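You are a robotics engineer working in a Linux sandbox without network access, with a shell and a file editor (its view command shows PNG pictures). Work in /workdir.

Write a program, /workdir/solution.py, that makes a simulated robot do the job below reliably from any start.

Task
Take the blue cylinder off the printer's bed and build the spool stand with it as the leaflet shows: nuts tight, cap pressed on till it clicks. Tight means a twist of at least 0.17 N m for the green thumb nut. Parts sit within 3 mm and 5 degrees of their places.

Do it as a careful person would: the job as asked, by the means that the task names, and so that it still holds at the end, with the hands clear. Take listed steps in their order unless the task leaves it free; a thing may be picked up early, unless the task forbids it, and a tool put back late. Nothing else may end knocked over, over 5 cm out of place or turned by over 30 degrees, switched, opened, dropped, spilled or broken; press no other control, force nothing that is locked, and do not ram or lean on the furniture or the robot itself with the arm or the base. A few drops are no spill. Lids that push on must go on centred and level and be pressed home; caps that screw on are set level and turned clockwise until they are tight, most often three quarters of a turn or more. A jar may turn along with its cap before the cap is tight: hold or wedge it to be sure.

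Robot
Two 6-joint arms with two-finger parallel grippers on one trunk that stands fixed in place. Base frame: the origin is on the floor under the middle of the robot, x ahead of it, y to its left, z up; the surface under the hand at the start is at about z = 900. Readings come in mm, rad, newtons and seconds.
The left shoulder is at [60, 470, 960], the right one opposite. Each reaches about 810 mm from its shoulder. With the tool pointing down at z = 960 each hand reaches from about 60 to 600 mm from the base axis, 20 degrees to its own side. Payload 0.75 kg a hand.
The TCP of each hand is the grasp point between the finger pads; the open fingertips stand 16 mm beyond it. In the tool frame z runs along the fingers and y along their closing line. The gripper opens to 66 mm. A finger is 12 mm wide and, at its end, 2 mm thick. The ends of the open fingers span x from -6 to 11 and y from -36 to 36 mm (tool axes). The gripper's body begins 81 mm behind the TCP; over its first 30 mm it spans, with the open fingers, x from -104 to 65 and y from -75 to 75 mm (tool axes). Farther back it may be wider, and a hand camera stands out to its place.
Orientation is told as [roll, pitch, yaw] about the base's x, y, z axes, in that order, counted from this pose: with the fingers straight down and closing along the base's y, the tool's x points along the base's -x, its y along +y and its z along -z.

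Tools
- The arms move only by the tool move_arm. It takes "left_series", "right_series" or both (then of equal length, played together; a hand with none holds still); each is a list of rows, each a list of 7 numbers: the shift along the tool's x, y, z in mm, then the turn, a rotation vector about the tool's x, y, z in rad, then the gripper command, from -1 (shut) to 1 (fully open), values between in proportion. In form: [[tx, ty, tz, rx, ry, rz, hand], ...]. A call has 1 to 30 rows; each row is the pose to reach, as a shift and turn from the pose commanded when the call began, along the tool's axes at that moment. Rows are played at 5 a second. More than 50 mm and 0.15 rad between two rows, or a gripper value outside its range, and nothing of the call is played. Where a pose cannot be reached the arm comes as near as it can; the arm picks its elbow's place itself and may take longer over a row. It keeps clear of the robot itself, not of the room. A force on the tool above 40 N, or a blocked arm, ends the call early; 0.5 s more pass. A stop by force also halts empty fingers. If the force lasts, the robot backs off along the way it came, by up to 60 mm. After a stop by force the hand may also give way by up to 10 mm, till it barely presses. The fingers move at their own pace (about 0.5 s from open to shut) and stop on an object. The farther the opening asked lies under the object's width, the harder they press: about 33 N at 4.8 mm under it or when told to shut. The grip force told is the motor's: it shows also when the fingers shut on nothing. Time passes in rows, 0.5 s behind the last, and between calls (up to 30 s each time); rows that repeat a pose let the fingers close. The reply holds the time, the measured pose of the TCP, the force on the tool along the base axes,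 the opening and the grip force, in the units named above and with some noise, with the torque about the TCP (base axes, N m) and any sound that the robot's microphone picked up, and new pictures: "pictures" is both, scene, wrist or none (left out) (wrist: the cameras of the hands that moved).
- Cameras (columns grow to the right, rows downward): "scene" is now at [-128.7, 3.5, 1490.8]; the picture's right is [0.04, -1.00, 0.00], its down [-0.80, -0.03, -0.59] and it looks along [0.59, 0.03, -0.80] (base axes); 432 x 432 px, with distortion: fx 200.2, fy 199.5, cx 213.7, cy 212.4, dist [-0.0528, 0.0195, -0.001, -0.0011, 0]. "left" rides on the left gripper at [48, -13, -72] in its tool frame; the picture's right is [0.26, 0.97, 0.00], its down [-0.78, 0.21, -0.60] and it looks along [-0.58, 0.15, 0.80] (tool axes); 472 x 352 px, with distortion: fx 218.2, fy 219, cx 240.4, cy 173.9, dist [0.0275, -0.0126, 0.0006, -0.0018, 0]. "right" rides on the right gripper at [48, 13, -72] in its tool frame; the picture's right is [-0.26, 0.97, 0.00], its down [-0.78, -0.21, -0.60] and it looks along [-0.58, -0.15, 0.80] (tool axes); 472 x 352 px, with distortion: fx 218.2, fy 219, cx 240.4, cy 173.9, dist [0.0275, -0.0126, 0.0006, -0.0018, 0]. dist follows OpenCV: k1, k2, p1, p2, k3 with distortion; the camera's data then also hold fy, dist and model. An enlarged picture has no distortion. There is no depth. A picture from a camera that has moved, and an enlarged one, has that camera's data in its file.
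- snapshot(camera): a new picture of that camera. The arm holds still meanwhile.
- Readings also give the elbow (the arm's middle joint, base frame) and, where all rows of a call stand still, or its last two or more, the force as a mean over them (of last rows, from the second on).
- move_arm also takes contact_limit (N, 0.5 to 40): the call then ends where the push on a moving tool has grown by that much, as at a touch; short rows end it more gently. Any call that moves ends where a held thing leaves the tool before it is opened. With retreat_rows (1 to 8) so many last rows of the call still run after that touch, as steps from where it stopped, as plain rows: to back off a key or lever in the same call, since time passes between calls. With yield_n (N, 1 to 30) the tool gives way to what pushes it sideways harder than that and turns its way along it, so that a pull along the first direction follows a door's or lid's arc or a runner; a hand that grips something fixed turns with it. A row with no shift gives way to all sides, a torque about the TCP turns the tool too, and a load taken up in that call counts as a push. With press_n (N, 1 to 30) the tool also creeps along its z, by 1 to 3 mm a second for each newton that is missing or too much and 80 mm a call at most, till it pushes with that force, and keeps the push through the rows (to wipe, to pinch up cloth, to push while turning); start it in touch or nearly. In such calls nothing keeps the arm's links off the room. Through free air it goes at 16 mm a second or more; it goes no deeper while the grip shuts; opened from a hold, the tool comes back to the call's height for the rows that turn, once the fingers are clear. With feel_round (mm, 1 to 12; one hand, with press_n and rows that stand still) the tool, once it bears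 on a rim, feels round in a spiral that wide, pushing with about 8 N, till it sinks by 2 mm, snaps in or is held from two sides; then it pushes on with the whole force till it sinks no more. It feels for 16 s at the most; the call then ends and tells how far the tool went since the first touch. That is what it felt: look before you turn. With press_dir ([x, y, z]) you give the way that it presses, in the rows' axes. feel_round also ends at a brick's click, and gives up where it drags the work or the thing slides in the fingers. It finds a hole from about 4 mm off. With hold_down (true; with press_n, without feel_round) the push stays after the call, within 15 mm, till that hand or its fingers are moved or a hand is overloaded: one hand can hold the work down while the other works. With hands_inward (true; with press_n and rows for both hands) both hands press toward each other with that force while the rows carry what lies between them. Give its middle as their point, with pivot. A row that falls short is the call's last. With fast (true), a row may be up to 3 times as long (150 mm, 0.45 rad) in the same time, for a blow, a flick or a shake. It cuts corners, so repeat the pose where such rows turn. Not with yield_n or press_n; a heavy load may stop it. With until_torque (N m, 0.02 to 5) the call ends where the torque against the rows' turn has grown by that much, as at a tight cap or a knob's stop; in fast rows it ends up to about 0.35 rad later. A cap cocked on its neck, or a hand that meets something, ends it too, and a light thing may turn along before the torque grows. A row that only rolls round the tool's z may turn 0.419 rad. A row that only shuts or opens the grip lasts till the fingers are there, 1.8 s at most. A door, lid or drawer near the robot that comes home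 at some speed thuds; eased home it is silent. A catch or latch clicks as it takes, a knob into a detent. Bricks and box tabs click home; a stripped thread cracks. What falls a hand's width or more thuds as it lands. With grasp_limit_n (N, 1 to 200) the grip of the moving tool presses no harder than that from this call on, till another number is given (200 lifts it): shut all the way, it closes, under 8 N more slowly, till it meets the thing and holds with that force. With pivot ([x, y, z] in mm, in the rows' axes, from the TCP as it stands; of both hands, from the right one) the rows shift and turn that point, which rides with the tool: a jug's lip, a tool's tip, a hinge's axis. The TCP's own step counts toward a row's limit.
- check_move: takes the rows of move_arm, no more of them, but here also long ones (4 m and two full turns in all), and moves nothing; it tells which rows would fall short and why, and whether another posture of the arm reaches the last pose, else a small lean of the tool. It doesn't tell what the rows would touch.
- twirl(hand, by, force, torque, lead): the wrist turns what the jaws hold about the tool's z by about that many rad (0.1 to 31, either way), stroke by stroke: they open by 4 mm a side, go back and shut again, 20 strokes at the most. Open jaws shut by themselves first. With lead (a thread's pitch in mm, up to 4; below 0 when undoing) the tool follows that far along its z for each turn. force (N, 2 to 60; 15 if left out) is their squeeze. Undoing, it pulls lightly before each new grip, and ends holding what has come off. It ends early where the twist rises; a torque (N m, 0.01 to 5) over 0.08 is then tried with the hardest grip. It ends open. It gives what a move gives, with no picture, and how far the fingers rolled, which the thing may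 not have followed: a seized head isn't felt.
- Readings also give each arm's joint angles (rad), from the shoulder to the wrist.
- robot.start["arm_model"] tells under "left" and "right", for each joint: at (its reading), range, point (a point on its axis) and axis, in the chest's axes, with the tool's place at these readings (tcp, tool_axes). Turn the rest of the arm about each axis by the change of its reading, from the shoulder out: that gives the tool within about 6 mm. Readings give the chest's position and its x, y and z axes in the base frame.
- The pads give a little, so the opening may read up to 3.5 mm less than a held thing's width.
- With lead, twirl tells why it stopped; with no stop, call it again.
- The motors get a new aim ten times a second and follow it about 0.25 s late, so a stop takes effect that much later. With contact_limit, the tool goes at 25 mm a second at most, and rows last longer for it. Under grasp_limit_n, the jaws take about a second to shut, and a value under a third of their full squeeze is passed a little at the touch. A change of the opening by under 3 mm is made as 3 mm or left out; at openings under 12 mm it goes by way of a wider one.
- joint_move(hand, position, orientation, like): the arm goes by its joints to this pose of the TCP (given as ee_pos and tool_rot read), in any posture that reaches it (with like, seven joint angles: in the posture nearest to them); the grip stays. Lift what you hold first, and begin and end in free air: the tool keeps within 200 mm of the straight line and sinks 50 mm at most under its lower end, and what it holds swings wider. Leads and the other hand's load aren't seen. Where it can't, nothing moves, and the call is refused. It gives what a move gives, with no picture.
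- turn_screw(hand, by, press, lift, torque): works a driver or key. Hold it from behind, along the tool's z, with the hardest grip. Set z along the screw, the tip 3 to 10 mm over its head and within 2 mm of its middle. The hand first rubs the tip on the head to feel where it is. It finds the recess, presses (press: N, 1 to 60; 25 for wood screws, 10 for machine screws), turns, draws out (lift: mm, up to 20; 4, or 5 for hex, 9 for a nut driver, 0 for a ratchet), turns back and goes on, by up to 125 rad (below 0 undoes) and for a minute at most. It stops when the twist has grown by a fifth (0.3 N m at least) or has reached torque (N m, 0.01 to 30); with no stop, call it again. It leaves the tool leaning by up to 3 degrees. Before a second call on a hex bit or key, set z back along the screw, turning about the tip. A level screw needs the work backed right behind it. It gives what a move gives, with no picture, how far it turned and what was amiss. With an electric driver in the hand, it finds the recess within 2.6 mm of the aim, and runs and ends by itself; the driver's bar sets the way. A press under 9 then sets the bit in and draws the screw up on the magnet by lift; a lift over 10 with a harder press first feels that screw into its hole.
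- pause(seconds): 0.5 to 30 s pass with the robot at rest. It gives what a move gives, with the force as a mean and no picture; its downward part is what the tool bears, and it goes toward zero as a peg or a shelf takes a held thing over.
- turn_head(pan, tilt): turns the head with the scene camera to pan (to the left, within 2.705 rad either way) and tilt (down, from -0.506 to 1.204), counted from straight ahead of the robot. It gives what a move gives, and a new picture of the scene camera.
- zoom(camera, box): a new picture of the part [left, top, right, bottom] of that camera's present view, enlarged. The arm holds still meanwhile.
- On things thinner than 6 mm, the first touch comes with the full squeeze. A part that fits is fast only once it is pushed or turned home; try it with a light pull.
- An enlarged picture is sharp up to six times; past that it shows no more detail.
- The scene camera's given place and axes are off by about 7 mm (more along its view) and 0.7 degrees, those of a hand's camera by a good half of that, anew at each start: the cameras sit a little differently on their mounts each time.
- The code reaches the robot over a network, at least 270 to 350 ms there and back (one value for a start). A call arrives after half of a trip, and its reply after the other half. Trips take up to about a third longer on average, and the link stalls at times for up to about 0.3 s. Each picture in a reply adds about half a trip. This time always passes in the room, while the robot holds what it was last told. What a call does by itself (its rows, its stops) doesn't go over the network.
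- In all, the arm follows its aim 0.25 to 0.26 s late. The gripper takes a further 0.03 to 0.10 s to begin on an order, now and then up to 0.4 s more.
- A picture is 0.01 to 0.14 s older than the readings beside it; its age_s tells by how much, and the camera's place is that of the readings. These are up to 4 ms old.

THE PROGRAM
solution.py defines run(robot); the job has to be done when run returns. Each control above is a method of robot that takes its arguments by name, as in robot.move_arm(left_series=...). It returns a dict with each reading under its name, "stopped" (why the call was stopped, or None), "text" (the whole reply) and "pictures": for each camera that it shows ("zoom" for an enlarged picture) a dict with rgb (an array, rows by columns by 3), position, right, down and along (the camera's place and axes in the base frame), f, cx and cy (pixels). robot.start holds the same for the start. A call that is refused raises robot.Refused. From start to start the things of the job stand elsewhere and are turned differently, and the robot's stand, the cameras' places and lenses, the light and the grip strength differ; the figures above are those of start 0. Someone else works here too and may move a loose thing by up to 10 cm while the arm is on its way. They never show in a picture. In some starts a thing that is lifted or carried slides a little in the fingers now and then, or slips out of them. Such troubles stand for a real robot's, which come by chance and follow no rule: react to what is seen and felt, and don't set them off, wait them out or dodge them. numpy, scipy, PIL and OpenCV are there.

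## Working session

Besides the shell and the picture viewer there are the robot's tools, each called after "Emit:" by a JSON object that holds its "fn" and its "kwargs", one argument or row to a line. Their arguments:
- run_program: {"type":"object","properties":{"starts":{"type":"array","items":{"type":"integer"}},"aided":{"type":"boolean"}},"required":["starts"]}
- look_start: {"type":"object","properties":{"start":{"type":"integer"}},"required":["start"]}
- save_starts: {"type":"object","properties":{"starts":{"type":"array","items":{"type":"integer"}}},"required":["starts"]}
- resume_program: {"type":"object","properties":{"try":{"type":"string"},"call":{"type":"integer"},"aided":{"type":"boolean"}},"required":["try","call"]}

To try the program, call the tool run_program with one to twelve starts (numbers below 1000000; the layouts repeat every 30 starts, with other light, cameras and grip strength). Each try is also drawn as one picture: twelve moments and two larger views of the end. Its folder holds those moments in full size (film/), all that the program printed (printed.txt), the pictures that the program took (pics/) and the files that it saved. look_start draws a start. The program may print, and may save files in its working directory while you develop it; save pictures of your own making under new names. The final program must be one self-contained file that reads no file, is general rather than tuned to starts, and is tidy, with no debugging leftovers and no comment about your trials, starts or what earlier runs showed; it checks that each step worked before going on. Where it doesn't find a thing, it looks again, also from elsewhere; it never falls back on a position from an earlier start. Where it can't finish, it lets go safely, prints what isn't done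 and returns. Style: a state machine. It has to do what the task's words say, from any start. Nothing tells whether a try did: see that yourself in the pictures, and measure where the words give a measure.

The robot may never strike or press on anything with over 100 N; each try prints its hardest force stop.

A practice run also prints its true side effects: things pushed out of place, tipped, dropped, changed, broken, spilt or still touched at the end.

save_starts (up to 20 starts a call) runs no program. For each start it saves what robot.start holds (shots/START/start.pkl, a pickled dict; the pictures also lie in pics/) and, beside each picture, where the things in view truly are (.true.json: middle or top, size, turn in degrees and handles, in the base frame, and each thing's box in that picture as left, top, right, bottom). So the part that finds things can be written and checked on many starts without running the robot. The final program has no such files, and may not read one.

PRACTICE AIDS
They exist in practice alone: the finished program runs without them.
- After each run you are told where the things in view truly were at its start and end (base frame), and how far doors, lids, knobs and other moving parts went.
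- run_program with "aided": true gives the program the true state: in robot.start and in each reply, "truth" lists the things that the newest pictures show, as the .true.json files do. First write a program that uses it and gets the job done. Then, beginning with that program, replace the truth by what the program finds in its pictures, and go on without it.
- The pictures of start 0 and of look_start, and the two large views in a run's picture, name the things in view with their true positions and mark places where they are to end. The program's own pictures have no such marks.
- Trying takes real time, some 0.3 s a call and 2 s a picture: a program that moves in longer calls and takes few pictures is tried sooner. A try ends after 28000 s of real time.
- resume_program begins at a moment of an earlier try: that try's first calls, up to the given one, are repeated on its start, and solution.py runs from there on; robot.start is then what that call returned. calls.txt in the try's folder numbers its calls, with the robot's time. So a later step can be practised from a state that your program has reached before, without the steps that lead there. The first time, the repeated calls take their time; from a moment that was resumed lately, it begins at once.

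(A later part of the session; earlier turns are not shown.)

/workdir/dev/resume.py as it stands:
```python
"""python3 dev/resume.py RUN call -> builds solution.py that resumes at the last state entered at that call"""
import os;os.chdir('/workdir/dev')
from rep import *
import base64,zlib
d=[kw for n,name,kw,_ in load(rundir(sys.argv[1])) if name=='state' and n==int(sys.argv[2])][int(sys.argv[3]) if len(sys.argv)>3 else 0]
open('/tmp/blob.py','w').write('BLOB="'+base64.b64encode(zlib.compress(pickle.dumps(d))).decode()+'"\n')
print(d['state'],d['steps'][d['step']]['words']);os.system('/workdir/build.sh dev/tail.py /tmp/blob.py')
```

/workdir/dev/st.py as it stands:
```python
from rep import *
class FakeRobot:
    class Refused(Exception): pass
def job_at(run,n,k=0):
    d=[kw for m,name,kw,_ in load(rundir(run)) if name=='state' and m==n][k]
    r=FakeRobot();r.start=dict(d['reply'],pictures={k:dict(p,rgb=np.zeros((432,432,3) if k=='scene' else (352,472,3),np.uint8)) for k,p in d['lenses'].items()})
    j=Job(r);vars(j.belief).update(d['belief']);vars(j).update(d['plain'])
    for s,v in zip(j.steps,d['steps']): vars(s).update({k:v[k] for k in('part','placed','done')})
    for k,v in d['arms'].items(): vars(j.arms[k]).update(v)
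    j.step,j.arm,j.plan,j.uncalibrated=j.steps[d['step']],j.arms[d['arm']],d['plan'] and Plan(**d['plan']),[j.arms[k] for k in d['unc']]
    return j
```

```bash
cd /workdir && sed -n 260,490p src/70_job.py; cat dev/tail.py dev/resume.py dev/st.py; diff <(cat src/*.py) solution.py | tail -60
```

```text
                arm.back_off()
        self.scout.clear_view()
        return self.choose

    def press(self):
        """Presses on the cap with the shut fingertips, harder and harder, until it clicks."""
        step, belief = self.step, self.belief
        self.plan = min(plan_press(self.rig, side, step.part, [UP * CAP_HEIGHT], [step.part, "cylinder", OTHER[side]])
                        for side in SIDES)
        if self.plan.cost == np.inf:
            raise Setback("no arm can get at the cap")
        arm = self.use(self.plan.side)
        arm.grip = FULL_OPENING
        arm.move(arm.solve(raised(self.plan.tool(belief.pose(step.part)), 35)))
        self.see_stand(self.rig.views([arm.camera], self.stand()))
        touch = self.plan.tool(belief.pose(step.part))
        arm.glide(raised(touch, 6), jaws=0)
        arm.settle(raised(touch, 5), 1.2)
        for force in (4, 10, 15, 19, 23, 27):
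            sunk = np.clip(touch[2, 3] - arm.pose[2, 3], 0, step.entry - step.seat)
            arm.glide(raised(touch, -sunk - 1), pace=4, push=force)
            if self.rig.clicked and force > 10 or arm.reading("ft_force")[2] > 30:
                break
        arm.glide(raised(touch, 35))
        arm.open_to(FULL_OPENING)
        return self.inspect

    def inspect(self):
        """With the hands clear, measures whether the cap sits home."""
        step = self.step
        self.scout.clear_view()
        self.belief.loosen(step.part, LANDED)
        views = self.rig.views([SCENE], self.stand())
        self.see_stand(views)
        if not self.rig.clicked or self.height() > step.seat + 2.5 or tilt_of(self.belief.pose(step.part)) > 0.07:
            raise Setback("the cap has not clicked home")
        step.done = True
        return self.choose

    def set_aside(self):
        """Stands the part on a bare spot from where an arm can take it to the stand."""
        arm, part = self.arm, self.arm.held
        poses = [pose for layover in self.layovers(part) for pose in headings(arm.side, part, layover)]
        ends = [arm.holding(pose) for pose in poses]
        _, best = Room(self.rig, arm.side, [part]).best([(end, raised(end, 35)) for end in ends], jaw_room(part))
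        if best is None:
            raise Setback("there is no place to set the part down")
        arm.move(arm.solve(raised(ends[best], 35)))
        arm.glide(raised(ends[best], -2), pace=6, push=0)
        self.let_go()
        self.belief.put(part, None, poses[best], RESTING)
        return self.choose

    def recover(self):
        """After a setback: goes on with a part that is still in the hand, or else clears the hand."""
        arm = self.arm
        if SCENE not in self.belief.local:
            return self.survey
        if arm.held and self.holds():
            return self.choose
        if arm.held:
            self.belief.forget(arm.held)
            arm.held = None
        for arm in (arm, self.arms[OTHER[arm.side]]):
            if not arm.resting:
                arm.open_to(max(arm.opening + 10, arm.grip))
                arm.back_off()
        self.scout.clear_view()
        return self.choose

    def finish(self):
        """Puts down what is still held, takes the hands away and tells what is not done."""
        for action in [self.set_aside] * bool(self.arm.held) + [arm.rest for arm in self.arms.values()]:
            try:
                action()
            except Setback as setback:
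                print(f"Clearing up: {setback}")
        undone = [step.words for step in self.steps if not step.done]
        print("Not done: " + ", ".join(undone) if undone else "The spool stand is built.")

    # ---- parts and places

    def stand(self):
        return ["base"] + [name for name in self.belief.things() if self.belief.parent[name] == "base"]

    def wanted(self):
        """The names of the parts that would do for this step."""
        names = ("nut a", "nut b") if self.step.kind == "nut" else (self.step.kind,)
        return [self.step.part] if self.step.part else [name for name in names if name not in self.stand()]

    def parts(self):
        return [name for name in self.wanted() if name in self.belief.things()]

    def missing(self):
        needed = ["base"] + ["printer"] * (self.step.kind == "cylinder") + self.wanted()[:1] * (not self.parts())
        return next((name for name in needed if name not in self.belief.things()), None)

    def seat(self, height):
        """The upright pose at this height on the axis of the step's guide."""
        guide = self.belief.pose(self.step.guide)
        place = carry(guide, (self.step.x, 0, TABLE_Z + height - guide[2, 3]))
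        return frame(place) @ turned(z=bearing_of(guide[:, 0]))

    def height(self):
        return self.belief.place(self.step.part)[2] - TABLE_Z

    def off_axis(self):
        return length(self.belief.place(self.step.part) - self.seat(self.height())[:3, 3])

    def transfer(self, part, source):
        return plan_transfer(self.rig, part, source, self.seat(self.step.lands), self.step.top + ARRIVAL - self.step.lands)

    def layovers(self, part):
        """A few poses on the bare bench from which an arm can take the part to its seat."""
        turns = np.arange(4) * np.pi / 4 if part == "clamp" else [0]
        poses = (frame(spot) @ turned(z=turn) for spot in
                 self.scout.bare_spots(length(shape_of(part).skin[:, :2]).max() + 20) for turn in turns)
        return list(itertools.islice((pose for pose in poses if self.transfer(part, pose).cost < np.inf), 4))

    def see_stand(self, views):
        """Measures the stand anew, and finds it again if it has been pushed."""
        self.belief.loosen("base", NUDGED / 4)
        if not any([self.belief.see(views, name) for name in self.stand()]) \
                and not self.belief.see(views, "base", 3 * NUDGED) and not self.scout.find_nearby("base", [SCENE]):
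            raise Setback("the stand is out of sight")

    def see_part_and_stand(self):
        part = self.arm.held
        views = self.rig.views([self.arm.camera, SCENE], self.stand() + [part])
        self.belief.loosen(part, IN_HAND)
        if not self.belief.see(views, part, SLID):
            raise Setback("the part in the hand cannot be made out")
        self.see_stand(views)

    # ---- handling

    def use(self, side):
        """Makes this arm the working one, with the other out of its way."""
        for arm in self.arms.values():
            if arm.side != side:
                arm.rest()
        self.arm = self.arms[side]
        return self.arm

    def holds(self):
        return -4.5 < self.arm.opening - WIDTH[kind_of(self.arm.held)] < 2

    def carrying(self, height):
        """The pose of the tool that holds the part upright on the axis of its seat."""
        return self.arm.holding(headings(self.arm.side, self.arm.held, self.seat(height))[self.heading])

    def line_up(self, height, play):
        arm = self.arm
        for _ in range(3):
            self.see_part_and_stand()
            shift, turn = apart(arm.pose, self.carrying(self.height()))
            if shift > 25 or turn > 0.2:
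                raise Setback("the part and the stand are far out of line")
            arm.settle(self.carrying(height), play)
            if shift < 3 + play and turn < 0.04:
                break

    def lower(self):
        """Lowers the part in stages, circling under a light push where it catches; gives the height it gets to."""
        arm, step = self.arm, self.step
        first, last = step.entry - 7, step.lands - 2
        stages = [step.entry + HOVER, *np.linspace(first, last, 1 + int(np.ceil((first - last) / 12)))]
        for above, below in zip(stages, stages[1:]):
            goal, through = self.carrying(below), max(below + 4, step.lands + 2.5)
            arm.glide(goal, self.carrying(above), pace=5, push=0)
            for radius in (0.8, 1.6, 2.6):
                if self.height() > through:
                    ring = [frame(shift) @ goal for shift in circle(radius, 0, 10)]
                    arm.follow([arm.solve(pose) for pose in ring + ring[:1] + [goal]], push=0)
            if self.height() > through:
                arm.glide(self.carrying(self.height()), push=0)
                break
        return self.height()

    def let_go(self):
        arm = self.arm
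        self.belief.attach(arm.held, None)
        arm.held = None
        arm.open_to(arm.opening + 13)
        arm.back_off()

    def at_nut(self, turn):
        return self.plan.tool(self.belief.pose(self.step.part), turn)

    def stroke(self, sweep, jaws):
        """Sets the jaws and swings the hand clockwise about the nut's axis."""
        arm = self.arm
        arm.settle(self.at_nut(0), 2.2, 2.5, 2)
        turns = np.linspace(0, sweep, 2 + int(sweep / 0.135))[1:]
        arm.follow([arm.solve(self.at_nut(turn)) for turn in turns], push=0 if jaws else 1.5, jaws=jaws)
        if arm.opening < WIDTH["nut"] - 5:
            raise Setback("the fingers have lost the nut")

    def stroke_back(self, to=0.0):
        arm, middle = self.arm, self.plan.sweep / 2
        now = middle + wrapped(bearing_of(self.at_nut(middle)[:, 1]) - bearing_of(arm.pose[:, 1]))
        turns = np.linspace(now, to, 2 + int(abs(now - to) / 0.24))[1:]
        arm.follow([arm.solve(self.at_nut(turn)) for turn in turns], jaws=NUT_ROOM, fast=True)

    def twist(self):
        """The torque on the hand about the nut's axis in N m, with the friction of the joints in it."""
        arm = self.arm
        lever = (arm.pose[:3, 3] - self.belief.place(self.step.part)) / 1000
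        return (arm.reading("wrist_torque") + np.cross(lever, arm.reading("ft_force")))[2]

    def see_nut(self):
        """Measures how far the nut still stands over its seat, and how its ribs are turned on the base."""
        belief, nut = self.belief, self.step.part
        belief.loosen("base", NUDGED / 2)
        belief.loosen(nut, (0.1, 0.1, 1, 0.005, 0.005, 0))
        views = list(filter(None, [self.rig.view(self.arm.camera, carry(belief.pose(nut), circle(45, -20, 8)))]))
        belief.see(views, "base")
        belief.see(views, "clamp")
        if not belief.see(views, nut, LANDED):
            raise Setback("the nut cannot be made out")
        pose = frame(belief.place(nut), belief.pose("base")[:3, :3])
        return self.height() - self.step.seat, rib_angle(views[0], inverse(belief.pose(self.arm.camera)) @ pose)


def run(robot):
    Job(robot).run()


# ======== DEV TAIL
import pickle, traceback, time, sys
np.set_printoptions(precision=1, suppress=True, linewidth=220)
TN={'base':'spool stand base','cylinder':'blue cylinder','clamp':'cone clamp','bearing':'platter bearing','platter':'spool platter','nut':'green thumb nut','cap':'end cap'}
MID={'base':31.5,'cylinder':68,'clamp':25,'bearing':6,'platter':26,'nut':7.5,'cap':10.5}
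TRACE=open('trace.txt','w')
class Log:
    def __init__(s,robot):
        s.r=robot;s.start=robot.start;s.Refused=robot.Refused;s.f=open('log.pkl','wb');s.n=0;s.truth=[];s.t=0;s.put('start',{},robot.start)
    def put(s,name,kw,r):
        d={k:v for k,v in r.items() if k!='pictures'}
        d['pictures']={c:{k:v for k,v in p.items() if k!='rgb'} for c,p in r.get('pictures',{}).items()}
        pickle.dump((s.n,name,kw,d),s.f);s.f.flush()
        if r.get('truth'): s.truth=r['truth']
        s.t=r.get('time_s',s.t)
    def __getattr__(s,name):
        def f(**kw):
            s.n+=1
            r=getattr(s.r,name)(**kw);s.put(name,kw,r)
            if name!='zoom':
                extra=[l for l in r['text'].split('\n') if l and not l.startswith(('left_','right_','time_s','chest','head pan','truth'))]
                extra=[l for l in extra if not l.startswith('stops so far') and 'mean over' not in l and 'joints allow a turn' not in l]
                extra=[l.replace('; the commanded pose is now the measured one','') for l in extra]
                if extra: T('   TEXT',' | '.join(extra)[:300])
            return r
        return f
def T(*a):
    print(f'{LOG.n:4d} {LOG.t:6.1f}',*a,file=TRACE);TRACE.flush()
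def truth_of(name):
    b=JOB.belief
    if kind_of(name) not in TN or name not in b.local: return ''
    c=carry(b.pose(name),(0,0,MID[kind_of(name)]))
    ts=[t for t in LOG.truth if t['name']==TN[kind_of(name)]]
    if not ts: return ''
    t=min(ts,key=lambda t:length(c-t['centre']))
    return f" e{c-t['centre']} tilt{np.degrees(tilt_of(b.pose(name))):.0f}/{t.get('tilt')}"
def wrap(cls,name,after):
    old=getattr(cls,name)
    def new(self,*a,**k):
        r=old(self,*a,**k);after(self,r,*a,**k);return r
    new.__name__=name
    setattr(cls,name,new)
def snap(b): return dict(parent=dict(b.parent),local=dict(b.local),slot=dict(b.slot),spread=b.spread.astype(np.float32),read=dict(b.read),zero={k:v.copy() for k,v in b.zero.items()})
wrap(Belief,'accept',lambda s,r,view,name,fit:T(f"  see {view.camera[:1]} {name} {'ok' if r else 'NO'} q{fit.quality:.2f} s{fit.share:.2f} c{fit.contrast:.0f}"+truth_of(name)))
wrap(Rig,'view',lambda s,r,*a,**k:r and LOG.put('view',dict(camera=r.camera,balls=r.balls,wedges=r.wedges,belief=snap(s.belief)),{}))
def _fol(s,r,path,*a,**k):
    g=tool_at(s.side,path[-1]);p=tool_at(s.side,s.joints)
    T(f"  go {s.side[0]} {g[:3,3]} miss{p[:3,3]-g[:3,3]} dq{((s.joints-path[-1])*1000).round().astype(int)} F{s.reading('ft_force').round().astype(int)} Tz{s.reading('wrist_torque')[2]} o{s.opening}")
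    LOG.put('cmd',dict(side=s.side,command=s.command,read=s.belief.read[s.side],goal=path[-1]-s.belief.zero[s.side],free=k.get('push') is None),{})
wrap(Arm,'follow',_fol)
wrap(Arm,'open_to',lambda s,r,o:T(f"  grip {s.side[0]} {o} -> {s.opening} {s.reading('gripper_force')}"))
def dump(job,name):
    d=dict(state=name,n=LOG.n,belief=snap(job.belief),steps=[dict(vars(s)) for s in job.steps],step=job.steps.index(job.step),arm=job.arm.side,plan=job.plan and dict(vars(job.plan)),
      arms={k:{a:v for a,v in vars(arm).items() if a not in('rig','belief')} for k,arm in job.arms.items()},unc=[a.side for a in job.uncalibrated],
      plain={k:v for k,v in vars(job).items() if isinstance(v,(int,float,str,np.integer))},heard=job.rig.clicked,
      reply={k:v for k,v in job.rig.reply.items() if k not in('pictures','truth')},lenses={c:{k:v for k,v in p.items() if k!='rgb'} for c,p in LOG.start['pictures'].items()})
    d['belief']['spread']=job.belief.spread
    LOG.put('state',d,{})
def _state(name):
    old=getattr(Job,name)
    def new(self,*a):
        t=self.plan;dump(self,name)
        T('STATE',name,self.step.words,f"{t.side} {t.part} cost{t.cost:.1f} lean{np.pi-tilt_of(t.grip):.2f} h{t.grip[2,3]:.0f} hd{t.heading} sw{t.sweep:.2f}" if name in('take','spin','inspect') else '',f'real{time.time()-T0:.0f}')
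        try: return old(self,*a)
        except Setback as e:
            T('SETBACK',e);print(f'[{LOG.n}]',end=' ');raise
    new.__name__=name
    setattr(Job,name,new)
for _n in 'survey choose search calibrate take bring fit check steady spin tighten press inspect set_aside recover finish right'.split():
< truncated lines 298-382 >
...9j+mVRtFZ6zc8y6g0pEWE74p9W6lXvKBjDldk1fVVrmJcz22prcGbPmgu7a8M4dR6uCDlciXVbNNT3RCjys9OtRZ9fE8parwB295qxFDBPx58scHvF3xMwZ8RfOfATwt8gsD/BHwdQK8edLhBXxh0U0EPEnTuQL8LdIlAbwV0JIAfD7xf4DMCTwv4J4CrB7ww4CAB3wW4FcjHQ54R8iewLgzrXRDHQ3wC8y4YT6CfAD7tvOnikaBxMyrnWXUpnTMbqrSzC9rOvteoerFt7TL+q10UWY+FJweuNlPS+1XCwpfmqO/PbFijmLaNeqtzxbEyHbOqJAHZlabOOlX7Vzdms1p+pOge47uzXnKMsgudFpngiKoMaW1/M3Y4F0c8HN/RVJePjtTL3uaWuI87yxP9gj5XIjPztzYSS5tQzPfdzXX7GrBec4BK00ESeXrT1qo8Skb1ypxfw5e0oTGHfLsbxUZomO20gFyZAH4TOpnNi5VxbFlO/fVt4uRx/mZPayUa6XF9UW7tFwopH1W6gkviOmbOWS66+MZNZPyrT2hXSjWKuS+uLO1zGQltFLr35uwd5KccIxI88hjPqyEU9xdmo/Co5KLXBXS0Z6z6jGxFFS4UCjzOfbGIPihQ/nlC15FW9PRRdvD5CvqlQ8OFnGeE6f6u3IiDXZVWq8b2nLmWgzYSvfuxTbAowZEnoX0qUp40TmS9uW5qFOfeax/xflqPC92p5uqmSbiiTZaW/f0iptsHvM3V8CZ7tZj5b+boEvvXZFzzPWdMrKX2vldPykGff34tLQx+ipicj1eJrKnF4+lpr/FPI/Lo9xdSBe90ycaj+Uwt4kM4Liij8Pb4RdxPTG47qRKGB/1PuKxJ7sPLI3QqsuKsiW3t3/nj2WwJ8I8HX2zw+wUfU/BnBN858NMCnyDwPwFfB9CrBx1u0BcG3VTQgwSdO9DvAl0i0FsBHQngxwPvF/iMwNMC/gng6gEvDDhIwHcBbgXy8ZBnhPwJrAvDehfE8RCfwLwLxhPoJwZL1iayJAYTUlqOAdzeW4jRzpHMi5m7iZoNx52uHa9FPFrm71svK5A2Bx8NvMoqqvqi914wIFyfOBERWp5WqkiG8PGfNtmtSuJrPtLhn27gtrmSX33M+1HIeblo2iFdJPMhw5snMB/pM8fee9lPx5lLNoyc2WOHqrv3BT/sbsDCbD/qq75WoKLV1vY9Xo/RAuUN31ldCrFohsoSfbNinHF20vRg8hMsncmIrg5KofY5AxrcIiZYY1nzg7Lj2mj70Am9POFtZOUUjeNt1wayT9coMnZHE74eWiL6SawAxbU8vX3JtgWlxHW+Lc6+gNlVnJSaGorRlTm+4wct6ZhGyTV54YTRrUe653oOX8Bn2bVzsyVP4yNal1Uv55Xhip6X9oFxd+kqITUo9Gg+LSu9xVZwaT3dqvx56wF2TZpAXtbjK9iWNt/SKrB1vRKdd6VtEI+6GOGnH9Ec0S1DTAaeVHpuKkbMteS79Eu1Ht1cvyPSoi0X13sZXvM/l4FXiT4+nZm8j3ikeCdcOICfSK1tjX4av4M4rR+ozSF2Ej9YJVva8vwpJnkt0ijDdzDHx8vJR9L2ki10aQ0iUo+U9G5Soovdwk7Xfl2xXLYLz9nSN3j5li6OzJVkJ7wZ82Yr2zz7O17k+NU3OcSi3cTis9+IJrGPf/zjwRcb/H7/+Jj+9mcE3znw0wKfIPA/AV8H0KsHHW7QFwbdVNCDBJ070O8CXSLQWwEdCeDHA+8X+IzA0wL+CeDqAS8MOEjAdwFuBfLxkGeE/AmsC8N6F8TxEJ/AvAvGE+gn9ateP1p36AihkJWVJfLYm+gSFc9gz5Ai1FiPPWO7PIoV0mpu6VceooqcTds14DOCv0jL9j/pNSDS3pq/PvaTIOadFWXq+/IG00UNvlXtvYOdb3O9XxwijnYPDxZx1mmiBVLr5Z9/asR6gQE+SwLqUJv/hKpBQA2m1HiqvXC5i4ZpE2d3OrxCETKHWHctrsUx/QmGpe9u4Y/vyxW5A/twQcr8kY3XbNDXn9qy/qZW+JRRhcxACIE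7xbtWfck1JSNut/AtlzAg9X+EpzZqaJFL1B261HXy8Ej+9bSlrC1IN+7qtkUxBcgNi+/7aPcIiXynhg8WXEbj5po3tGPu4DA75yAf51Csm5cxuc/7MrojEStiHl6LGzzwzeuFbXReX0etrIwiWuEt4kGFbzP9I+K4/OnMJyqzl/m6ll9etLvVbKuOJIrRPqeNqtWIaZL6YSa6SXuECFXzzKfr1yFiqt+17Ih3Iyod+s4UOucKjuIRWrCYfhFXO3Lx+TwwI45SWYQSY/1I95+XJMJSBAm1/jWZKUYd+Nn+8zEbVzdh47ZMJXOFXvzEYfTI6Q4/kkX6hPQ8diVykzlvdrPgcyz8urBM3iYdX+Fkctn/LgI9OfUx6YN3B9rs8q784FwH4kFbLwthdIAQ4jbM5rY2wHtL6fi9jMMf/3jwxQa/X/AxBX9G8J0DPy3wCQL/E/B1AL160OEGfWHQTQU9SNC5A/0u0CUCvRXQkQB+PPB+gc8IPC3gnwCuHvDCgIMEfBfgViAfD3lGyJ/AujCsd0EcD/EJzLtgPIF+wvVSgfVw8FEi+mywTu7rn7hd++Ojg2XtePJ86ENd701VuQLvKpYnjaB9Y1PzwxoJYs0t/onjWpbE3DqJR4TrEWyZV6+usOQtKm+fP3Bh5x508sa+E/oTzjjbTrBah7ITy7w/uyiu0x7x7Xq6QelyADI8Ojr8+ZorPnw9Uupxswy6WRdia7FyL5a92tzrOqyIH/NvSuSy9cJOCdL+IT1NtC9ztmRkurEiiVs94fI7HtDnaptEd3/6jKjyk3EcAy2YjeJ3+NTUfXT2AouZkMp+vBuf0hNu8cCx7R7ycrLu2Maktnnn0FY8ddB8vczUZiS3/+AZz4EteDPdUDXs+ybEQVt/5aD+elQUxNv8REcIpfNmizaeNqSFBGiu/rxKnq7ycWGc+xoxmovRuS7V/M9VlpG3Fu5bOlGVeyjHJCLvJ1VkvUVg2FgPqhGdt7DHogK92bT+18cejKVKCssmeyXQuYwdCVw7rXGoSw/1wVpVfE2a9H4Y9RMTsd3RzCd4yO1Ih/AJ/og2sS33ZaUF4PeGvOpeG2zRLhdCjHNQAWf2PBO0YO9FD7o0HeUkG/HHeslLsZStmL8wKsjXVQzLPTfMTAgURwMf93xOlXXA1HruRxaVi8gHqucfHU8dRB3lJ7KfG0bhtg6rxt2lt2k2tu/jA6LZMPjHgy82+P2Cjyn4M4LvHPhpgU8Q+J+ArwPo1YMON+gLg24q6EGCzh3od4EuEeitgI4E8OOB9wt8RuBpAf8EcPWAFwYcJOC7ALcC+XjIM0L+BNaFYb0L4niIT2DeBeMJ9BPX8jVWuo7fUfmoixpLQAiK/WGdnNS3rEqYJz3KM7YW6WRTazi9WnGASXt7iNhTrEyVfxuTfwyl7GhTNeVQwJUp37jPnWNH92pshLz1aOhInwRbYKMjung5BJMnnfA2NW5eCucK3H+ngtVx/SHUTTeXN4+Jwo9q1Ie+ffdF4+fsL46HG6EJeoz58fMxaLFFjmzK9lFabpDQynOvRunPaH2FFoZMuPogu2OqwSdcmCq87/aH67goTP+k3uKf+OlyFj3HPj+MvZi9HKw9EOXxA1aNHYdQ5PjRq+HnvRFLttLURt91+LHUNU33OyN0eXEOl+jH5njhp2abrEMWeLCVMjj5bA86u3fUdYXGCvqma/Our36gT+9uitGXCXCn9STHhhbe7asS8nCe8n41h6Z1/9LOE9vfU8cci0cvJ37FD14KSlJG25AJ18FfcpJdKPLBx9uSft7oXgN/R6OLFloddbxlwWV9tKuyynnJi4WkSN8OXUPjbpxPUy4e2TCOQ5TnHjGwZDxf9gkXbop1Re6WODSAtgMP/RJdWpwyjjW74kouNnShuoYVdCdzX2ycmsXtYKGE55ZGNPk39NI2Lm2pS1DywIv3GKmLrZ1H9G3vpzJnfkVn94zIn588iph7Fq6SyGDBgltLP6/5Ph8FXEw5IYtjEfjHgy82+P2Cjyn4M4LvHPhpgU8Q+J+ArwPo1YMON+gLg24q6EGCzh3od4EuEeitgI4E8OOB9wt8RuBpAf8EcPWAFwYcJOC7ALcC+XjIM0L+BNaFYb0L4niIT2DeBeMJ9JP5Px6nRLZNonKD+qdnLy2paopfGp76sgi13HaW2md2AV08Fd0cYteASr3es9Z3uCDV/P1LKnYkoACXlNydA1/pL7iPrBNWaq/kCL+0TOBzAyW9RdeJkHpDYe00+v4tr5PSxH5k3fNFLyuvcmsH6AtcrHyX/yBG811P5fk5+SJlioOVQw+sPQfq51A/iGePqsv5VPLEbH6Z80yTUj/BG6Gu4F3J8wN7nvRzpDYfEzNZYx5AXeg4vvlQrnmVoIJfvpBfJ8WAY/P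G2xe6KnP1SjgCJXsrMwtWB2i/e0KxZFunrX+it/Jyks+N66wvKbErzTXEKvZS4vv9lupZ3KCcHQp44brxaeU4S/6JHQIfbn37sJLMWdSgIawjnqRp33Wrwuzt1PVtjho3rg7f5y8N1gjNJmOqs8xvGS3Nfqi9yLSquc9RdHShA7VJYMxe7Y4d1VzRtGSR4Q/KjvyNtONi/ZUcHx9X1lg+quTfLsOvXGZDbXecmv9tXUwVq2eN9JFx+6pjzo8OVHl9rGQVPjteHlVdufAU1TJcabhypY1TP0tacFXmsltyizY5Vi34VPJO3vVJZVBDZncIS3Zl8nKZ3I2Lz1Ditolv5Ld9R0nhT0p3en6UellXsu67lQdV3cPOwq9vjMJt84EcyQ+qnOw/KXhvbRBFWLqg5e5hduq4fTGrmklqFfjHgy82+P2Cjyn4M4LvHPhpgU8Q+J+ArwPo1YMON+gLg24q6EGCzh3od4EuEeitgI4E8OOB9wt8RuBpAf8EcPWAFwYcJOC7ALcC+XjIM0L+BNaFYb0L4niIT2DeBeMJ9BNYT5trNbVoeUUw9eOjiOAc6/1VEqvMXIWu+1ftpmq5P5OdoIw8jUvmWrGIurHDMj+rSq+yNvDB/sMfclB76YWJH0LncK1lQmXNg2RkXCvJc+foSSxcXH182+db+HXNvA8+55LRAzeXo4IXPZEd7Yl76bUg9JPXUH9IJxY1V/Ata7XWwG3sCcusdTXRYNZlH6lnGsipTjzuyz0q0bSzo7nhND8Z96kzs1xaiXhWcj45lSMTdX991eFrfA978c9zio/Pwo+XcZ7YpHYJB6CfuosPXkCGjSsRp3IBzpiXanJtgT+WbjhMYe8/j5jKGte07D2DXgtI7X7Ru42eWKC7+GSnCb18T3iePrc3fcudmostTxfQL6TGsllaDlJb6gNOqfxgpgm7NCbx3F1Gyp0YKIo14CfctOIsGmyuo++Dnz7U6jlgA+7XAn5SfmiD0lRBGk7Gr3f1pH4oMiPiVLXKr5eqEI7DSw6ezDElaE/Vc3ZszkUtLI62VayVeCTPxUEhMAEJrGKex8mCCMmBVVUdp5aQT+VWRm3ZnIfqEoVbHKZ80ZsNMnzjodtw7ZPij3aTV5CHoqXX6o49ZNCCjvB3R1YSTsOOiNO/E4+Vpqxco2yG6GEXSvba78Ui958M6ix/hrlj+E14N2wndzlo9m8/pkaCfzz4YoPfL/iYgj8j+M6Bnxb4BIH/Cfg6gF496HCDvjDopoIeJOjcgX4X6BKB3groSAA/Hni/wGcEnhbwTwBXD3hhwEECvgtwK5CPhzwj5E9gXRjWuyCOh/gE5l0wnkA/iQ3j6egfPUREqfcJTS7aQR7zUKqu1tlKnn/CcjQ5uRHv6DX70baTjbxrel+OXGuBUsjnlsquN3BSaODeQ7XV2K73oY1wVxlyyfVgbdp5E3UJ3nNTPFqPDU1vV77+fh1tVujKWseSj70yBijNJ+xxtCDu00rNwi1WMcqyp3jR0kBmkWMBmmhfmtPp3EMa2Jttc3gwiw7pf2PSQV91DmFj+Eyn+7U+4aYs80i9pRZ5lw8YBOk2ozS7mm837lzFoU6en2/4F+KdMWJbFnQW4GxZwkx55RX0pkb2bIDPJWw/9+hAzeEsvFX8nhDT42wkTZ66JG2bRK+JOdg1yeJGZ73xgWnuDz96tF+SnuTwctrBfI5eKxs5WuthW0dV9e9V6YHZvOpHlUmLEx3sZ0LVyetmZ+L170qTLZxcmxbYpmGZZTsDFPnuoZc8+xN6E29h1gbNzw/2WZPMV4/ZpB7wJen31ykOGeqSZXWbQ3zVXuBcr7IvwpP3UXy1aOjx0mwUsVRI+NIGM4JtXOe9Pdd6okBpslrk3j0UHfpcRSlTDakRGYU9ubFIYMfKfa4D8qgk6ua7qGeqxMOirlceBRtIJ7nv9SWCdHRty4JLOUKbcUiYmOSh+QjtG3cVVvF4ihQc9VdZy6wjzZIK2slTtqTH25t8WoOqJPjHgy82+P2Cjyn4M4LvHPhpgU8Q+J+ArwPo1YMON+gLg24q6EGCzh3od4EuEeitgI4E8OOB9wt8RuBpAf8EcPWAFwYcJOC7ALcC+XjIM0L+BNaFYb0L4niIT2DeBeMJ9BOr1YmuXBYxxM5EYf9sIx9i7KLoK9J3ERG1zm31UZUulHd659RY9zHs4OsWWldRjq+JVygHx9Xj40rV9epWN1Ecdtq/O+AKuvbxpkzcqnv4wOav7ifP1+CFLLtzvQdNcLRnvn4fbwV+NC/CJ8agBKXl6Uw4Xayj7bMwLAzaI409hvoOX5XYiCfb5isFD5mRMfdeP7S2VCImBtnlfqWaEgNt8dzSii+Q3G3D7prPL1HU1838FUdrEedg/G0ZuWvY2UL6XrNPGf7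y6iQnyXcTreXiDVl98TLexD+X7wLHDZw4fCy0Szsafzv7VLr/5lW6VU+fGPvQAXpQvk7jrvDTdO9ym5y7G+bTf2w6t4KrQJv25KxhaUbdUtpL/6JaxUZ5clnP2pKIU7pkxb32V21h6mSGYNYZFsb1aDzsdA6MrUa9MiLVT2Qq8JqmymdeaDtZo8dXPXwggJzwtzAcXiVJihMXX3uxvMKYZSh1Z00d6rJMz577MAszf76s/MHAhFjNeHAQzYvI9DkvVg+p1qJ1WTt42TY54Jgve77vsI5HQ4KK1XEmuWj51q8nLcu1CZbHEhUcU7yk0Kq6E6v5UlH7sS6rz85G+PTHHaVROcLI66zzpW1sr1Fhi87w9UAqeaOrdu1XZgrZnd3rwftVj9y/RYF7wCPnj388+GKD3y/4mII/I/jOgZ8W+ASB/wn4OoBePehwg74w6KaCHiTo3IF+F+gSgd4K6EgAPx54v8BnBJ4W8E8AVw94YcBBAr4LcCuQj4c8I+RPYF0Y1rsgjof4BOZdMJ5AP3n7Yq37wW3hRIabrNwdwY9YxurHGeuCOyjldkDhEj4tPHlu1+fUQyZo/2bPDftDxdAlrv2SQbGmaP/iZtexEVPUn31S3bpMBx1KusEvLGyPNKMbrxX5KOEoSq9J2uZ9qPB4l/W+OxSkTL9SvEGzjr5qfYNlIfMoLW5M5fbp2nKa5Fa3OceH36PzCTvXeqU/Qye5Fn0bTX+N6358iaQp7MYGQ/N+eL30wBav9/CeD/TEw52Bm65v1UZLdWzS2Wp3oXUB+8rZf7pjofPsHcLVpijca/HX/Cv8+DafblyIgCEaYBeKWuLHR99Yu058dL8Y7ZBgzunT5pPUwPdN1vGdp6pyQvW97RpKqtpPfNF7a1hcxUG+6dj/8iaSKhT2zumtRHlvnu1g3vEUrXrmjuoT9qOWzPCKSeldWHh75uaKhh143KbX7FPqAnL+2RpX7zsrSQHNqQv3FjGRLwdEBeKWReFX6VNnE365oP7JVdatqpq4Ysp58uiJJ6ipYcdTi4QptOW608+FkQdRboQ1e9lnbpSjmVVewaaOitOvG/UXeaDDLaoVd3Z2oZjyVT2vxEaRHI9mxfZvzuj6XefK+IhxesypG4j2eJB2QWm7qcDmcLQiw+VAstwgyvFQ4a/6+BAPbNxx1O3oEyTpmGe4KDoBxxZECZ5cs+GPfzz4YoPfL/iYgj8j+M6Bnxb4BIH/Cfg6gF496HCDvjDopoIeJOjcgX4X6BKB3groSAA/Hni/wGcEnhbwTwBXD3hhwEECvgtwK5CPhzwj5E9gXRjWuyCOh/gE5l0wnkA/Uei+bLNOoRIp3hsQdXMPRyMnuD/+5FPA9lsH8poTdqPox4l7OZvskFwLv8UK7I49fRR+PJ1njAQunWqv/HAQPXqzMpW7wRxn0o9+Lejfi3YuP6n8c2IXMjVQjlXc7ooExtKfz8n8SdtuaX95jfkoHYX7X2EqHqIbb3ZN2/L+Et5q5y847tiCM780UzQFRrAJZenLrSbueCz6WT8hshPRdvAua/u2C4XTpsZXj5qh3aOKzH0i3qi/bFfJ009B2DSds3gw1gyx2z3NV1xthcpD2zhfl+7DqX51NbFcCvQdkvEpvxauon9+6Xb92qAcPeox++eQ8ktVH07MP6asdIvaW96ZYeh2hdqZ174tavgVDlZzGQ24NYR13bO1dzjcQBfyLr9R4N2P53SY+b2u2oreesagPdmbUGqyXJ75Egny0TGtB4bbe7GNiraXpTkzKVGwIuZ8vTy+1MVnYn49CnFJtfG8euaOV2aXX3V6OYwvWYhZMtckobBKvk2it5OxDNuy50GypvhIqEuptrgwNrgdMLc5Oh4naPGmOE3IEF5ymUFPOZmIBMm3vqWjOcgu5U2bn8JKfN9P6p6hsRQyKplYl5F6ET3SbeJgiZxCAsFTfGmuLrgxYc3N7qsPcceFQ0ZB+bpY3S1TgHLhJP6pFPKyfEH0H/948MUGv1/wMQV/RvCdAz8t8AkC/xPwdQC9etDhBn1h0E0FPUjQuQP9LtAlAr0V0JEAfjzwfoHPCDwt4J8Arh7wwoCDBHwX4FYgHw95RsifwLowrHdBHA/xCcy7YDyBfvL46q5S16kbKCr/qfurPA6cuefDhEjRJ/oLkU2VH1U66Io/9iYWre6hqR3membcPkrrY1tp/8S9l/5x6U8HOaVG+vtYjRjTfiYskjQQbx79jr546lNLe/sH+sElToLDmwha7huBeq+xEzSS45O/dI4nPYLLcfvDZ25YQqlukwSvC444vSJYm88I1V6OnnNo8isdGxLCKe6jtKxXZotS+t/RRw8HCwYX+9NjHlpSPji00qk2nYajtt20ElQqtovpAf3niP2vzsrbtA9lekIPbj+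j8wmu6BPkzqzy7+3WOsUTQbXzFDTZPZpXFZ86LzIhVZn6Mr2H6JpnTG0ov9tXwalQ1WXMnLPHVwGf9Ig/EL7LGj16ppr/2kQBe+TkO0uattOW9H169t3iNO3ePs8jTAF3absXCw2z8YSi3lH9C8kHzPGhbacnDugfQZfFVY/RJ+vpfEvvXrZy6KHrElfItJJ39AndNDqPVxAW0j0Tm7TlMFa+soW5+cYPet29Q/zpW4vpo4pziWdEJF0tz0b23tIu+uqvXNbsT5IweTPyVmGNP7KcUsp4ocyNHQZ6lj0PcKVlaHFdyOtPonO2D7pHvP1JC17ccSs+2xl3u2z9eoh7Px6XildZ/kkBP8nclrLLSxQfPeAe3DHnO20jOTIUt26E/vD1FJNaUSwC/3jwxQa/X/AxBX9G8J0DPy3wCQL/E/B1AL160OEGfWHQTQU9SNC5A/0u0CUCvRXQkQB+PPB+gc8IPC3gnwCuHvDCgIP8g+/6jVuBfDzkGSF/AuvCsN4FcTzEJzDvgvEE+klIduO8hM4elOrOzzTzSvFNsY1j8XawsU85lCLlxOYk5CRswBSZ4iQalbI1RcpgjsE8xoZUzEY522DKyrVpg6QMyttJNbtLjBQ2+HabfyUa79mV+wrGESLCVzdst/9E1FnpL1/XFEdMH9mJ/X8+nk5ksoRScz/pW1I0spW9kTy//Xn8MpMfRJa/zfd8/njiLpPFj/iTPwmJOYGbnCkpM8fzi2MJcvD2/N9ONTxZcH1C1VHyedbOtoNtQcQOvlOtfCPBZFvRHA3HV4FkxkM2j94TZ0nV55F3ImriyP/tVM9Ju50PVjhI7uy7qfAwWY2MLpi85DJXjzji5u687uExcph71cG3PslEVKbL4aihpJnj+fnFsfr4Onj5pFinSDHON47V39Pb3icljs8u0M3Zw97BW9TZQ9TXyUHU29nDMSWOxZXxYYoTfxyro5+zvUOKE2fcXF9PrxSDTXGsDh6+3oEpepqKs20Wx+pm48E4lJ6m9O8PWHwcbHz/edvLzYbxA2Lk9/acgBQ9JqY/X9p4+06XNI+xl52DfUp0HIu9p4dDSrTfdL02xvHYudm4e4l6zp6ej68foyynJqfFTs+cOJ2aDWKdnutpGofNHMyp5U+hTq3/eNumR/QqzrycXvwp2KmdcYiX0U4dUA7XPmdvH19RDz9fUV9nRyfGOTXFzWVspfwuyPAvBRkoTZeg959KqDb+UwLfX0pY7ONg5+lh/5cinLr/r4fX/Mfhef9yeD5bB5vp1vtTVU42+2aK4GYUwe/UrKdpt3f2l4ySbKuhJE2nVsZ/bX+a5691xP3XIhht5OvLuFn+tQiu/1qEIaMIw+kiBtKnX6f/WgTXX4rgtLPxEvXydvDxcbBnFDN9cJ7/dnA9TRu5Py2+d+RPhf3HonicXsY4dcT4OTDuUUZvSDGYFzfXxts9xYlt5ib1mO7KcSx2nj6Mi1oWN8/HzsbNxjvlRIqTRBzzPrWUmOjZvjjXac2WLVv0pxivmT8GTIwutpEt5VWYQJY+h2bKUcZejBJmOg7bdLFxLI7ezl4p/96nWQxYjs706jBT3rzD3XpDJJztM6fNSe0VXcR+f80QpLOoGj6fmnl9JJj+5fV7/z+/h+NpTFhtqxiT1/zX/f/6Gpl5oMXNd2I8eqcfAAaMbu3j78Coon/qqT5enr6Mb6b/iUphPPwYNecz+/Cb/jPOqMR5djbuDt42KXEcbg77fEVhi83HxnGPr7ez+3+oAXiqObTXfA6xpJIbYq433jxnSTTpJHVvuadJ3lubpj/Ep0kEiwktLPjpSV6L31PSLW4681SLW7TP29nO19nT4387esoyqldUyiTup1+hP1CyJRa+zDGwMhYjt9yp4lB4tZGok2aX4ZVSJXbzWJosW7j1d23Yebq720w/B/9Lu62t3HIxtryblA86Ezs21E/cPfDwQ/LBVuL0WtHu1dGBmqWti9NGDvYRc/3XLTmA3hC2sats55JtpNLJarsvets1iyckEiw4ukkuy18r9xqmEtH8fMfW8A6RVtdDtL7IJP29dptnY+/tzOiJMU7fGS3H4uTgxjhpHj8n9tmGYXeZP4fRgAu9px860CouCxif/c819t/L/ffX9Hm4LP6vh9Rf4S99scGUvPHw3d0uI1Ni0/w4qyMvLMjnjf1rVq8yIUXNL8Q8EOcjXYw9XCNZZ5vYZel/POQ/6n9ZlM45Ndl+UoxnrmvavLcEeZy/saE+mxi5LjI40ualGXZ7heMU61si9TlfSrRyP7GfO/CQU1ESyebKTLimRVSX1bMMenlcJEsNltt1NMYRK/b1PMob/0hSLiuoXYz9e/XvIsw4yZm6dxFhvNvCGG3n+nnYMcbaOFbGY8V55rniwsT4itE6bD4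OvrY2dq4+jK7EGJUZPc7bPiUmjtXbwcstcOYBNN+HMdR6MYbCLXEsvg4Bvik7JecyMfk6uzvs8dEQVVVSl1Vin+5fexwc9nh5Mj7apSSnJqsuLaouL6soLSovp6Yuq2g9u4uvp6fbHm9PX8ZOcrJyCkrSojJyssqK6jP/V1NW/r3b9L+e3nYOjN1kVGcOJavA2EVFFnbw93b2mT6a936/mZ3kZOUVZo6hIC8tOn3k3/t5ejl4MB4gGqJKjA9nP5p+9Hk5eEMBiopw+i6ezh6+ojYejm4OPjPnp6Y4czB5NYWZYzIuRZYx5s0UIyevNL0pp6YKm78LdHCz9fRn/FpeUXn6vBXVVGUZB5FXUFKUVbdmn7nj/1FPCqpy0zUko6KsLqvG2EteXm36Cmf3+mtVyc9WlZzCbPmqKoqw3z/X1ezh5KaLZPxVgl3+vbbk5H8fbubK/uz4p7qma2v2o3+pLgVFWZXf3/xLfU2flZLybCMoy/+pMRUlpZn3sxWmqvB76x+V8bvClNRmzlpJeebWkVdQUZaVm61T0ZmCfERt3Nw8/UVtRH39vD1EbWw9p6ctjEF/up4kfUSDRD33TVeprLrKdJvM/N+a3c7JgTGJYtS28/Rj+fe1zzQq456arnXYxSZg5iJ2yc9+PfvHWnqm7mda+q8fwKfW1uzTY5Sol42HNGMS5fa7tWbrVUVdjdHl5s32FMYENMp1ZtI0Oxr9vgumJ8B6moHH902/9DS3P5vZRU8ziXXmjUPcor/0m5ndibQTvlUuIT/0yG4i+H2Sk48eOWQl9bUmwQp2h3tiZvdqkdm5h56m2L7ZYqoFZx8XDnHc/9abZn5C4pumQ5HCN/XIB916BXxB3XpEStD0u4MOcQv/uWMxrkr793jM8++9i/Gt5vXZa+b+ty42eymDp+KNOyn2esRdg/rLH8+W/Bnf9YivZmMNL5ZE6ZFx19jkVw8E6hGf7C2XM97/+cQh7p863WxN7p14xHg91tMMkP990Sc8Z944/B5v/lLvXn2ze1dHZP5ugKSg3zXD+ddeOHu2cCbk7Flb6pHvXEK+vxR7+mf/v9Q8Oduainpkxe8mIF+k/z4bnn/vmrO/iZitaD3yd43rEReh6hf9pZf+01yI9z/0VUblq84WBmX9W+2T/a3sNK/sVj2ycbGtUdOnK/9U+z8Y23k/+/9xzcTP1MPzxF+t1yNm7r7vLx3iOP6pC89W6KaFvys0uOB3hZ6o+12hsv+3vjx7vPkzJa3Sq/79hlHPf+3SM7uF/TlrqGfN+MmZ8hl3yD/69/S+M834O7T4x9XCG4fpr/9RB/+631+//rf9HBhn99enwexds3e6bvMm9Ii321kEGJXn4Bc3z83Bw8dhZrrKmNnaOTACzOm3bH8u69/nGHNnpy0CM9c1b3f17K0loTmzHXZKc2bmxeo9G8j9j7/+qeHVEN2EiajLOx4o1H38Mz+fXeqw9/T/b0XXuyuFlWu+JY0iFhkXppSS+8b6bM63vJ2d/LLauHkybsr/+deBA6vl2a69JSy/VrTH/iolnoq9/B7i8vvXc/Yx7ldXi9n7ldmOEZJrupTNXBpjazq8d4mbubMYgc/0luvsRIhxxs4+/+lyWWfLlNKV8GM+zXaVXBe15EXD2AliIu9Tk5GtCbneI3tOFevWv14+q7unvYMb44ntzYg6bBhvWG0cZ57cBL1EhnM7yzI/qN+/21YzTWTmPnuymgbVp6evLzL5b7bVUI+KYPWuRuLurZvx80Y+EO9c1n079eoI+bfaagN69+Laj3dEpSQXR2nOfdL9zmTJwdEe4u+11WxL9xDnHl958nx7HVnK//Phh/sDs3PgKMbMkdEEutA8043lsfB388w0lkPVXxpr799rrDVWCTVfpc4Qok2ee+Y3xJA2CuZya/M2EskPQzeRh6z/bmOVzjymhBgR4fQT5//Wr7Z7ac62mb3mTFvF/922mr2xGsm5C2JF7D58ICztKZ3G8VHE32qr2bZ5RzhqO3uORN4nEsx8xU9N/d22OkQo7761uYd4MmbWeymjjtCYqa//P9qqanZw8fPzk/1/Gd2osQ=="
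> 
> def capz(): return [(t['centre'],t['tilt']) for t in LOG.truth if t['name']=='end cap']
> def _exp(self):
>     arm,b=self.arm,self.belief
>     def look(tag):
>         b.loosen('cap',LANDED);v=self.rig.views([arm.camera],['cap','platter']);b.see(v,'platter');b.see(v,'cap')
>         print(tag,'cap-platter',round(b.place('cap')[2]-b.place('platter')[2],2),capz(),'snap' if self.rig.clicked else '');self.rig.clicked=False
>     look('after press')
>     touch=self.plan.tool(b.pose('cap'))
>     arm.glide(raised(touch,6),jaws=0);arm.settle(raised(touch,5),1.2)
>     for force in (10,18,24):
>         arm.glide(raised(touch,-1),pace=4,push=force);print(force,arm.reading('ft_force'),capz(),self.rig.clicked)
>     arm.glide(raised(touch,35));arm.open_to(66);look('after hard press')
>     g=headings(arm.side,'cap',b.pose('cap'))[0]@pinch(12,0.4,7)
>     arm.glide(backed(g,25));arm.glide(g);arm.settle(g,1.2);arm.open_to(0)
>     for force in (0,4,8,12,16,20):
>         arm.glide(raised(g,1),pace=4,push=-force);print('pull',force,arm.reading('ft_force'),round(arm.pose[2,3]-g[2,3],1),capz(),[l for l in self.rig.reply['text'].split('\n') if 'heard' in l])
> Job.inspect=_exp
```

Emit:
{"fn": "resume_program", "kwargs": {
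  "try": "020_start4",
  "call": 328,
  "aided": true
}}

```text
start 4: the program ran to its end; ended at 851 s after 57 calls; force stops 1, the hardest at 40 N; side effects: st cap is still touched; picture: runs/021_start4/film.png
truly, at the start (base frame, mm): spool stand base middle [408.0, 84.0, 931.0], turned -92.0 degrees; blue cylinder middle [727.0, -237.0, 1061.0], turned -142.0 degrees; cone clamp middle [453.0, -180.0, 925.0], turned 79.0 degrees; platter bearing middle [293.0, 15.0, 906.0], turned -136.0 degrees; spool platter middle [461.0, 257.0, 926.0], turned -104.0 degrees; green thumb nut middle [318.0, -56.0, 907.0], turned -5.0 degrees; green thumb nut middle [500.0, 152.0, 907.0], turned -105.0 degrees; end cap middle [321.0, 273.0, 910.0], turned -111.0 degrees; open glue pot middle [570.0, 35.0, 909.0], turned -90.0 degrees; sanding block middle [605.0, 290.0, 915.0], turned -32.0 degrees; foam glue dabber middle [615.0, -25.0, 925.0]; sponge middle [635.0, 145.0, 916.0]; spool stand leaflet middle [400.0, 570.0, 1033.0], turned -90.0 degrees
truly, at the end (base frame, mm): spool stand base middle [408.0, 83.0, 931.0], turned -91.0 degrees; blue cylinder middle [408.0, 83.0, 982.0], turned -111.0 degrees; cone clamp middle [408.0, 84.0, 939.0], turned 89.0 degrees; platter bearing middle [408.0, 83.0, 970.0], turned -130.0 degrees; spool platter middle [408.0, 83.0, 1002.0], turned -149.0 degrees; green thumb nut middle [407.0, 21.0, 953.0], turned -42.0 degrees; green thumb nut middle [409.0, 145.0, 953.0], turned -151.0 degrees; end cap middle [416.0, 74.0, 1072.0], turned -122.0 degrees; open glue pot middle [570.0, 35.0, 909.0], turned -90.0 degrees; foam glue dabber middle [615.0, -25.0, 925.0]; sponge middle [635.0, 145.0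, 916.0]; sanding block middle [605.0, 290.0, 915.0], turned -32.0 degrees; support scrap middle [701.0, 56.0, 905.0], turned -20.0 degrees; support scrap middle [546.0, -629.0, 905.0], turned 30.0 degrees; memory stick middle [600.0, -658.0, 930.0], turned -90.0 degrees; memory stick middle [600.0, -692.0, 930.0], turned -90.0 degrees
truly, parts that move: printer purge button slides from 0 (shut) to 2 (open) mm: -0 at the start, -0 to -0 on the way, -0 at the end; printer stop button slides from 0 (shut) to 2 (open) mm: -0 at the start, -0 to -0 on the way, -0 at the end; printer heat button slides from 0 (shut) to 2 (open) mm: -0 at the start, -0 to -0 on the way, -0 at the end; printer bed out button slides from 0 (shut) to 2 (open) mm: -0 at the start, -0 to -0 on the way, -0 at the end; printer print button slides from 0 (shut) to 2 (open) mm: -0 at the start, -0 to -0 on the way, -0 at the end; printer load button slides from 0 (shut) to 2 (open) mm: -0 at the start, -0 to -0 on the way, -0 at the end; laptop lid turns from 0 (shut) to 135 (open) degrees: 123 at the start, 123 to 123 on the way, 123 at the end; cable chain slides from 0 (shut) to 52 (open) mm: 0 at the start, 0 to 0 on the way, 0 at the end
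after press cap-platter 59.05 [([408.0, 83.0, 1046.0], 0)] snap
10 [ 11.7 -10.7  15.5] [([406.0, 84.0, 1047.0], 1)] False
18 [-6.6  7.  14. ] [([406.0, 85.0, 1047.0], 1)] False
cap pressed on: the left arm: stopped in row 5 (left hand): the force on the tool passed its limit at 40 N (the readings are from after the stop); the commanded pose is now the measured one
after press cap-platter 59.08 [([408.0, 84.0, 1046.0], 0)] 
10 [ 5.4 -7.  24.5] [([408.0, 83.0, 1046.0], 0)] False
18 [ 3.7 -5.7 28.9] [([407.0, 84.0, 1046.0], 1)] False
24 [ 1.1 -1.3 27.1] [([407.0, 85.0, 1047.0], 1)] False
after hard press cap-platter 59.0 [([408.0, 83.0, 1046.0], 0)] 
pull 0 [-4.9  6.6 -2.1] -1.0 [([408.0, 83.0, 1047.0], 0)] []
pull 4 [ 7.2 -8.   0.1] -0.6 [([409.0, 83.0, 1047.0], 0)] []
pull 8 [ 0.2  0.  -4.3] 9.5 [([409.0, 82.0, 1058.0], 1)] ['heard: pop']
pull 12 [-3.6  2.  -2. ] 12.8 [([412.0, 79.0, 1061.0], 2)] []
pull 16 [ 1.8 -1.2  0.5] 18.7 [([415.0, 76.0, 1067.0], 3)] []
pull 20 [ 1.1 -1.9 -0.6] 24.3 [([416.0, 74.0, 1072.0], 4)] []
calls 385 cpu 4 real 2108
```

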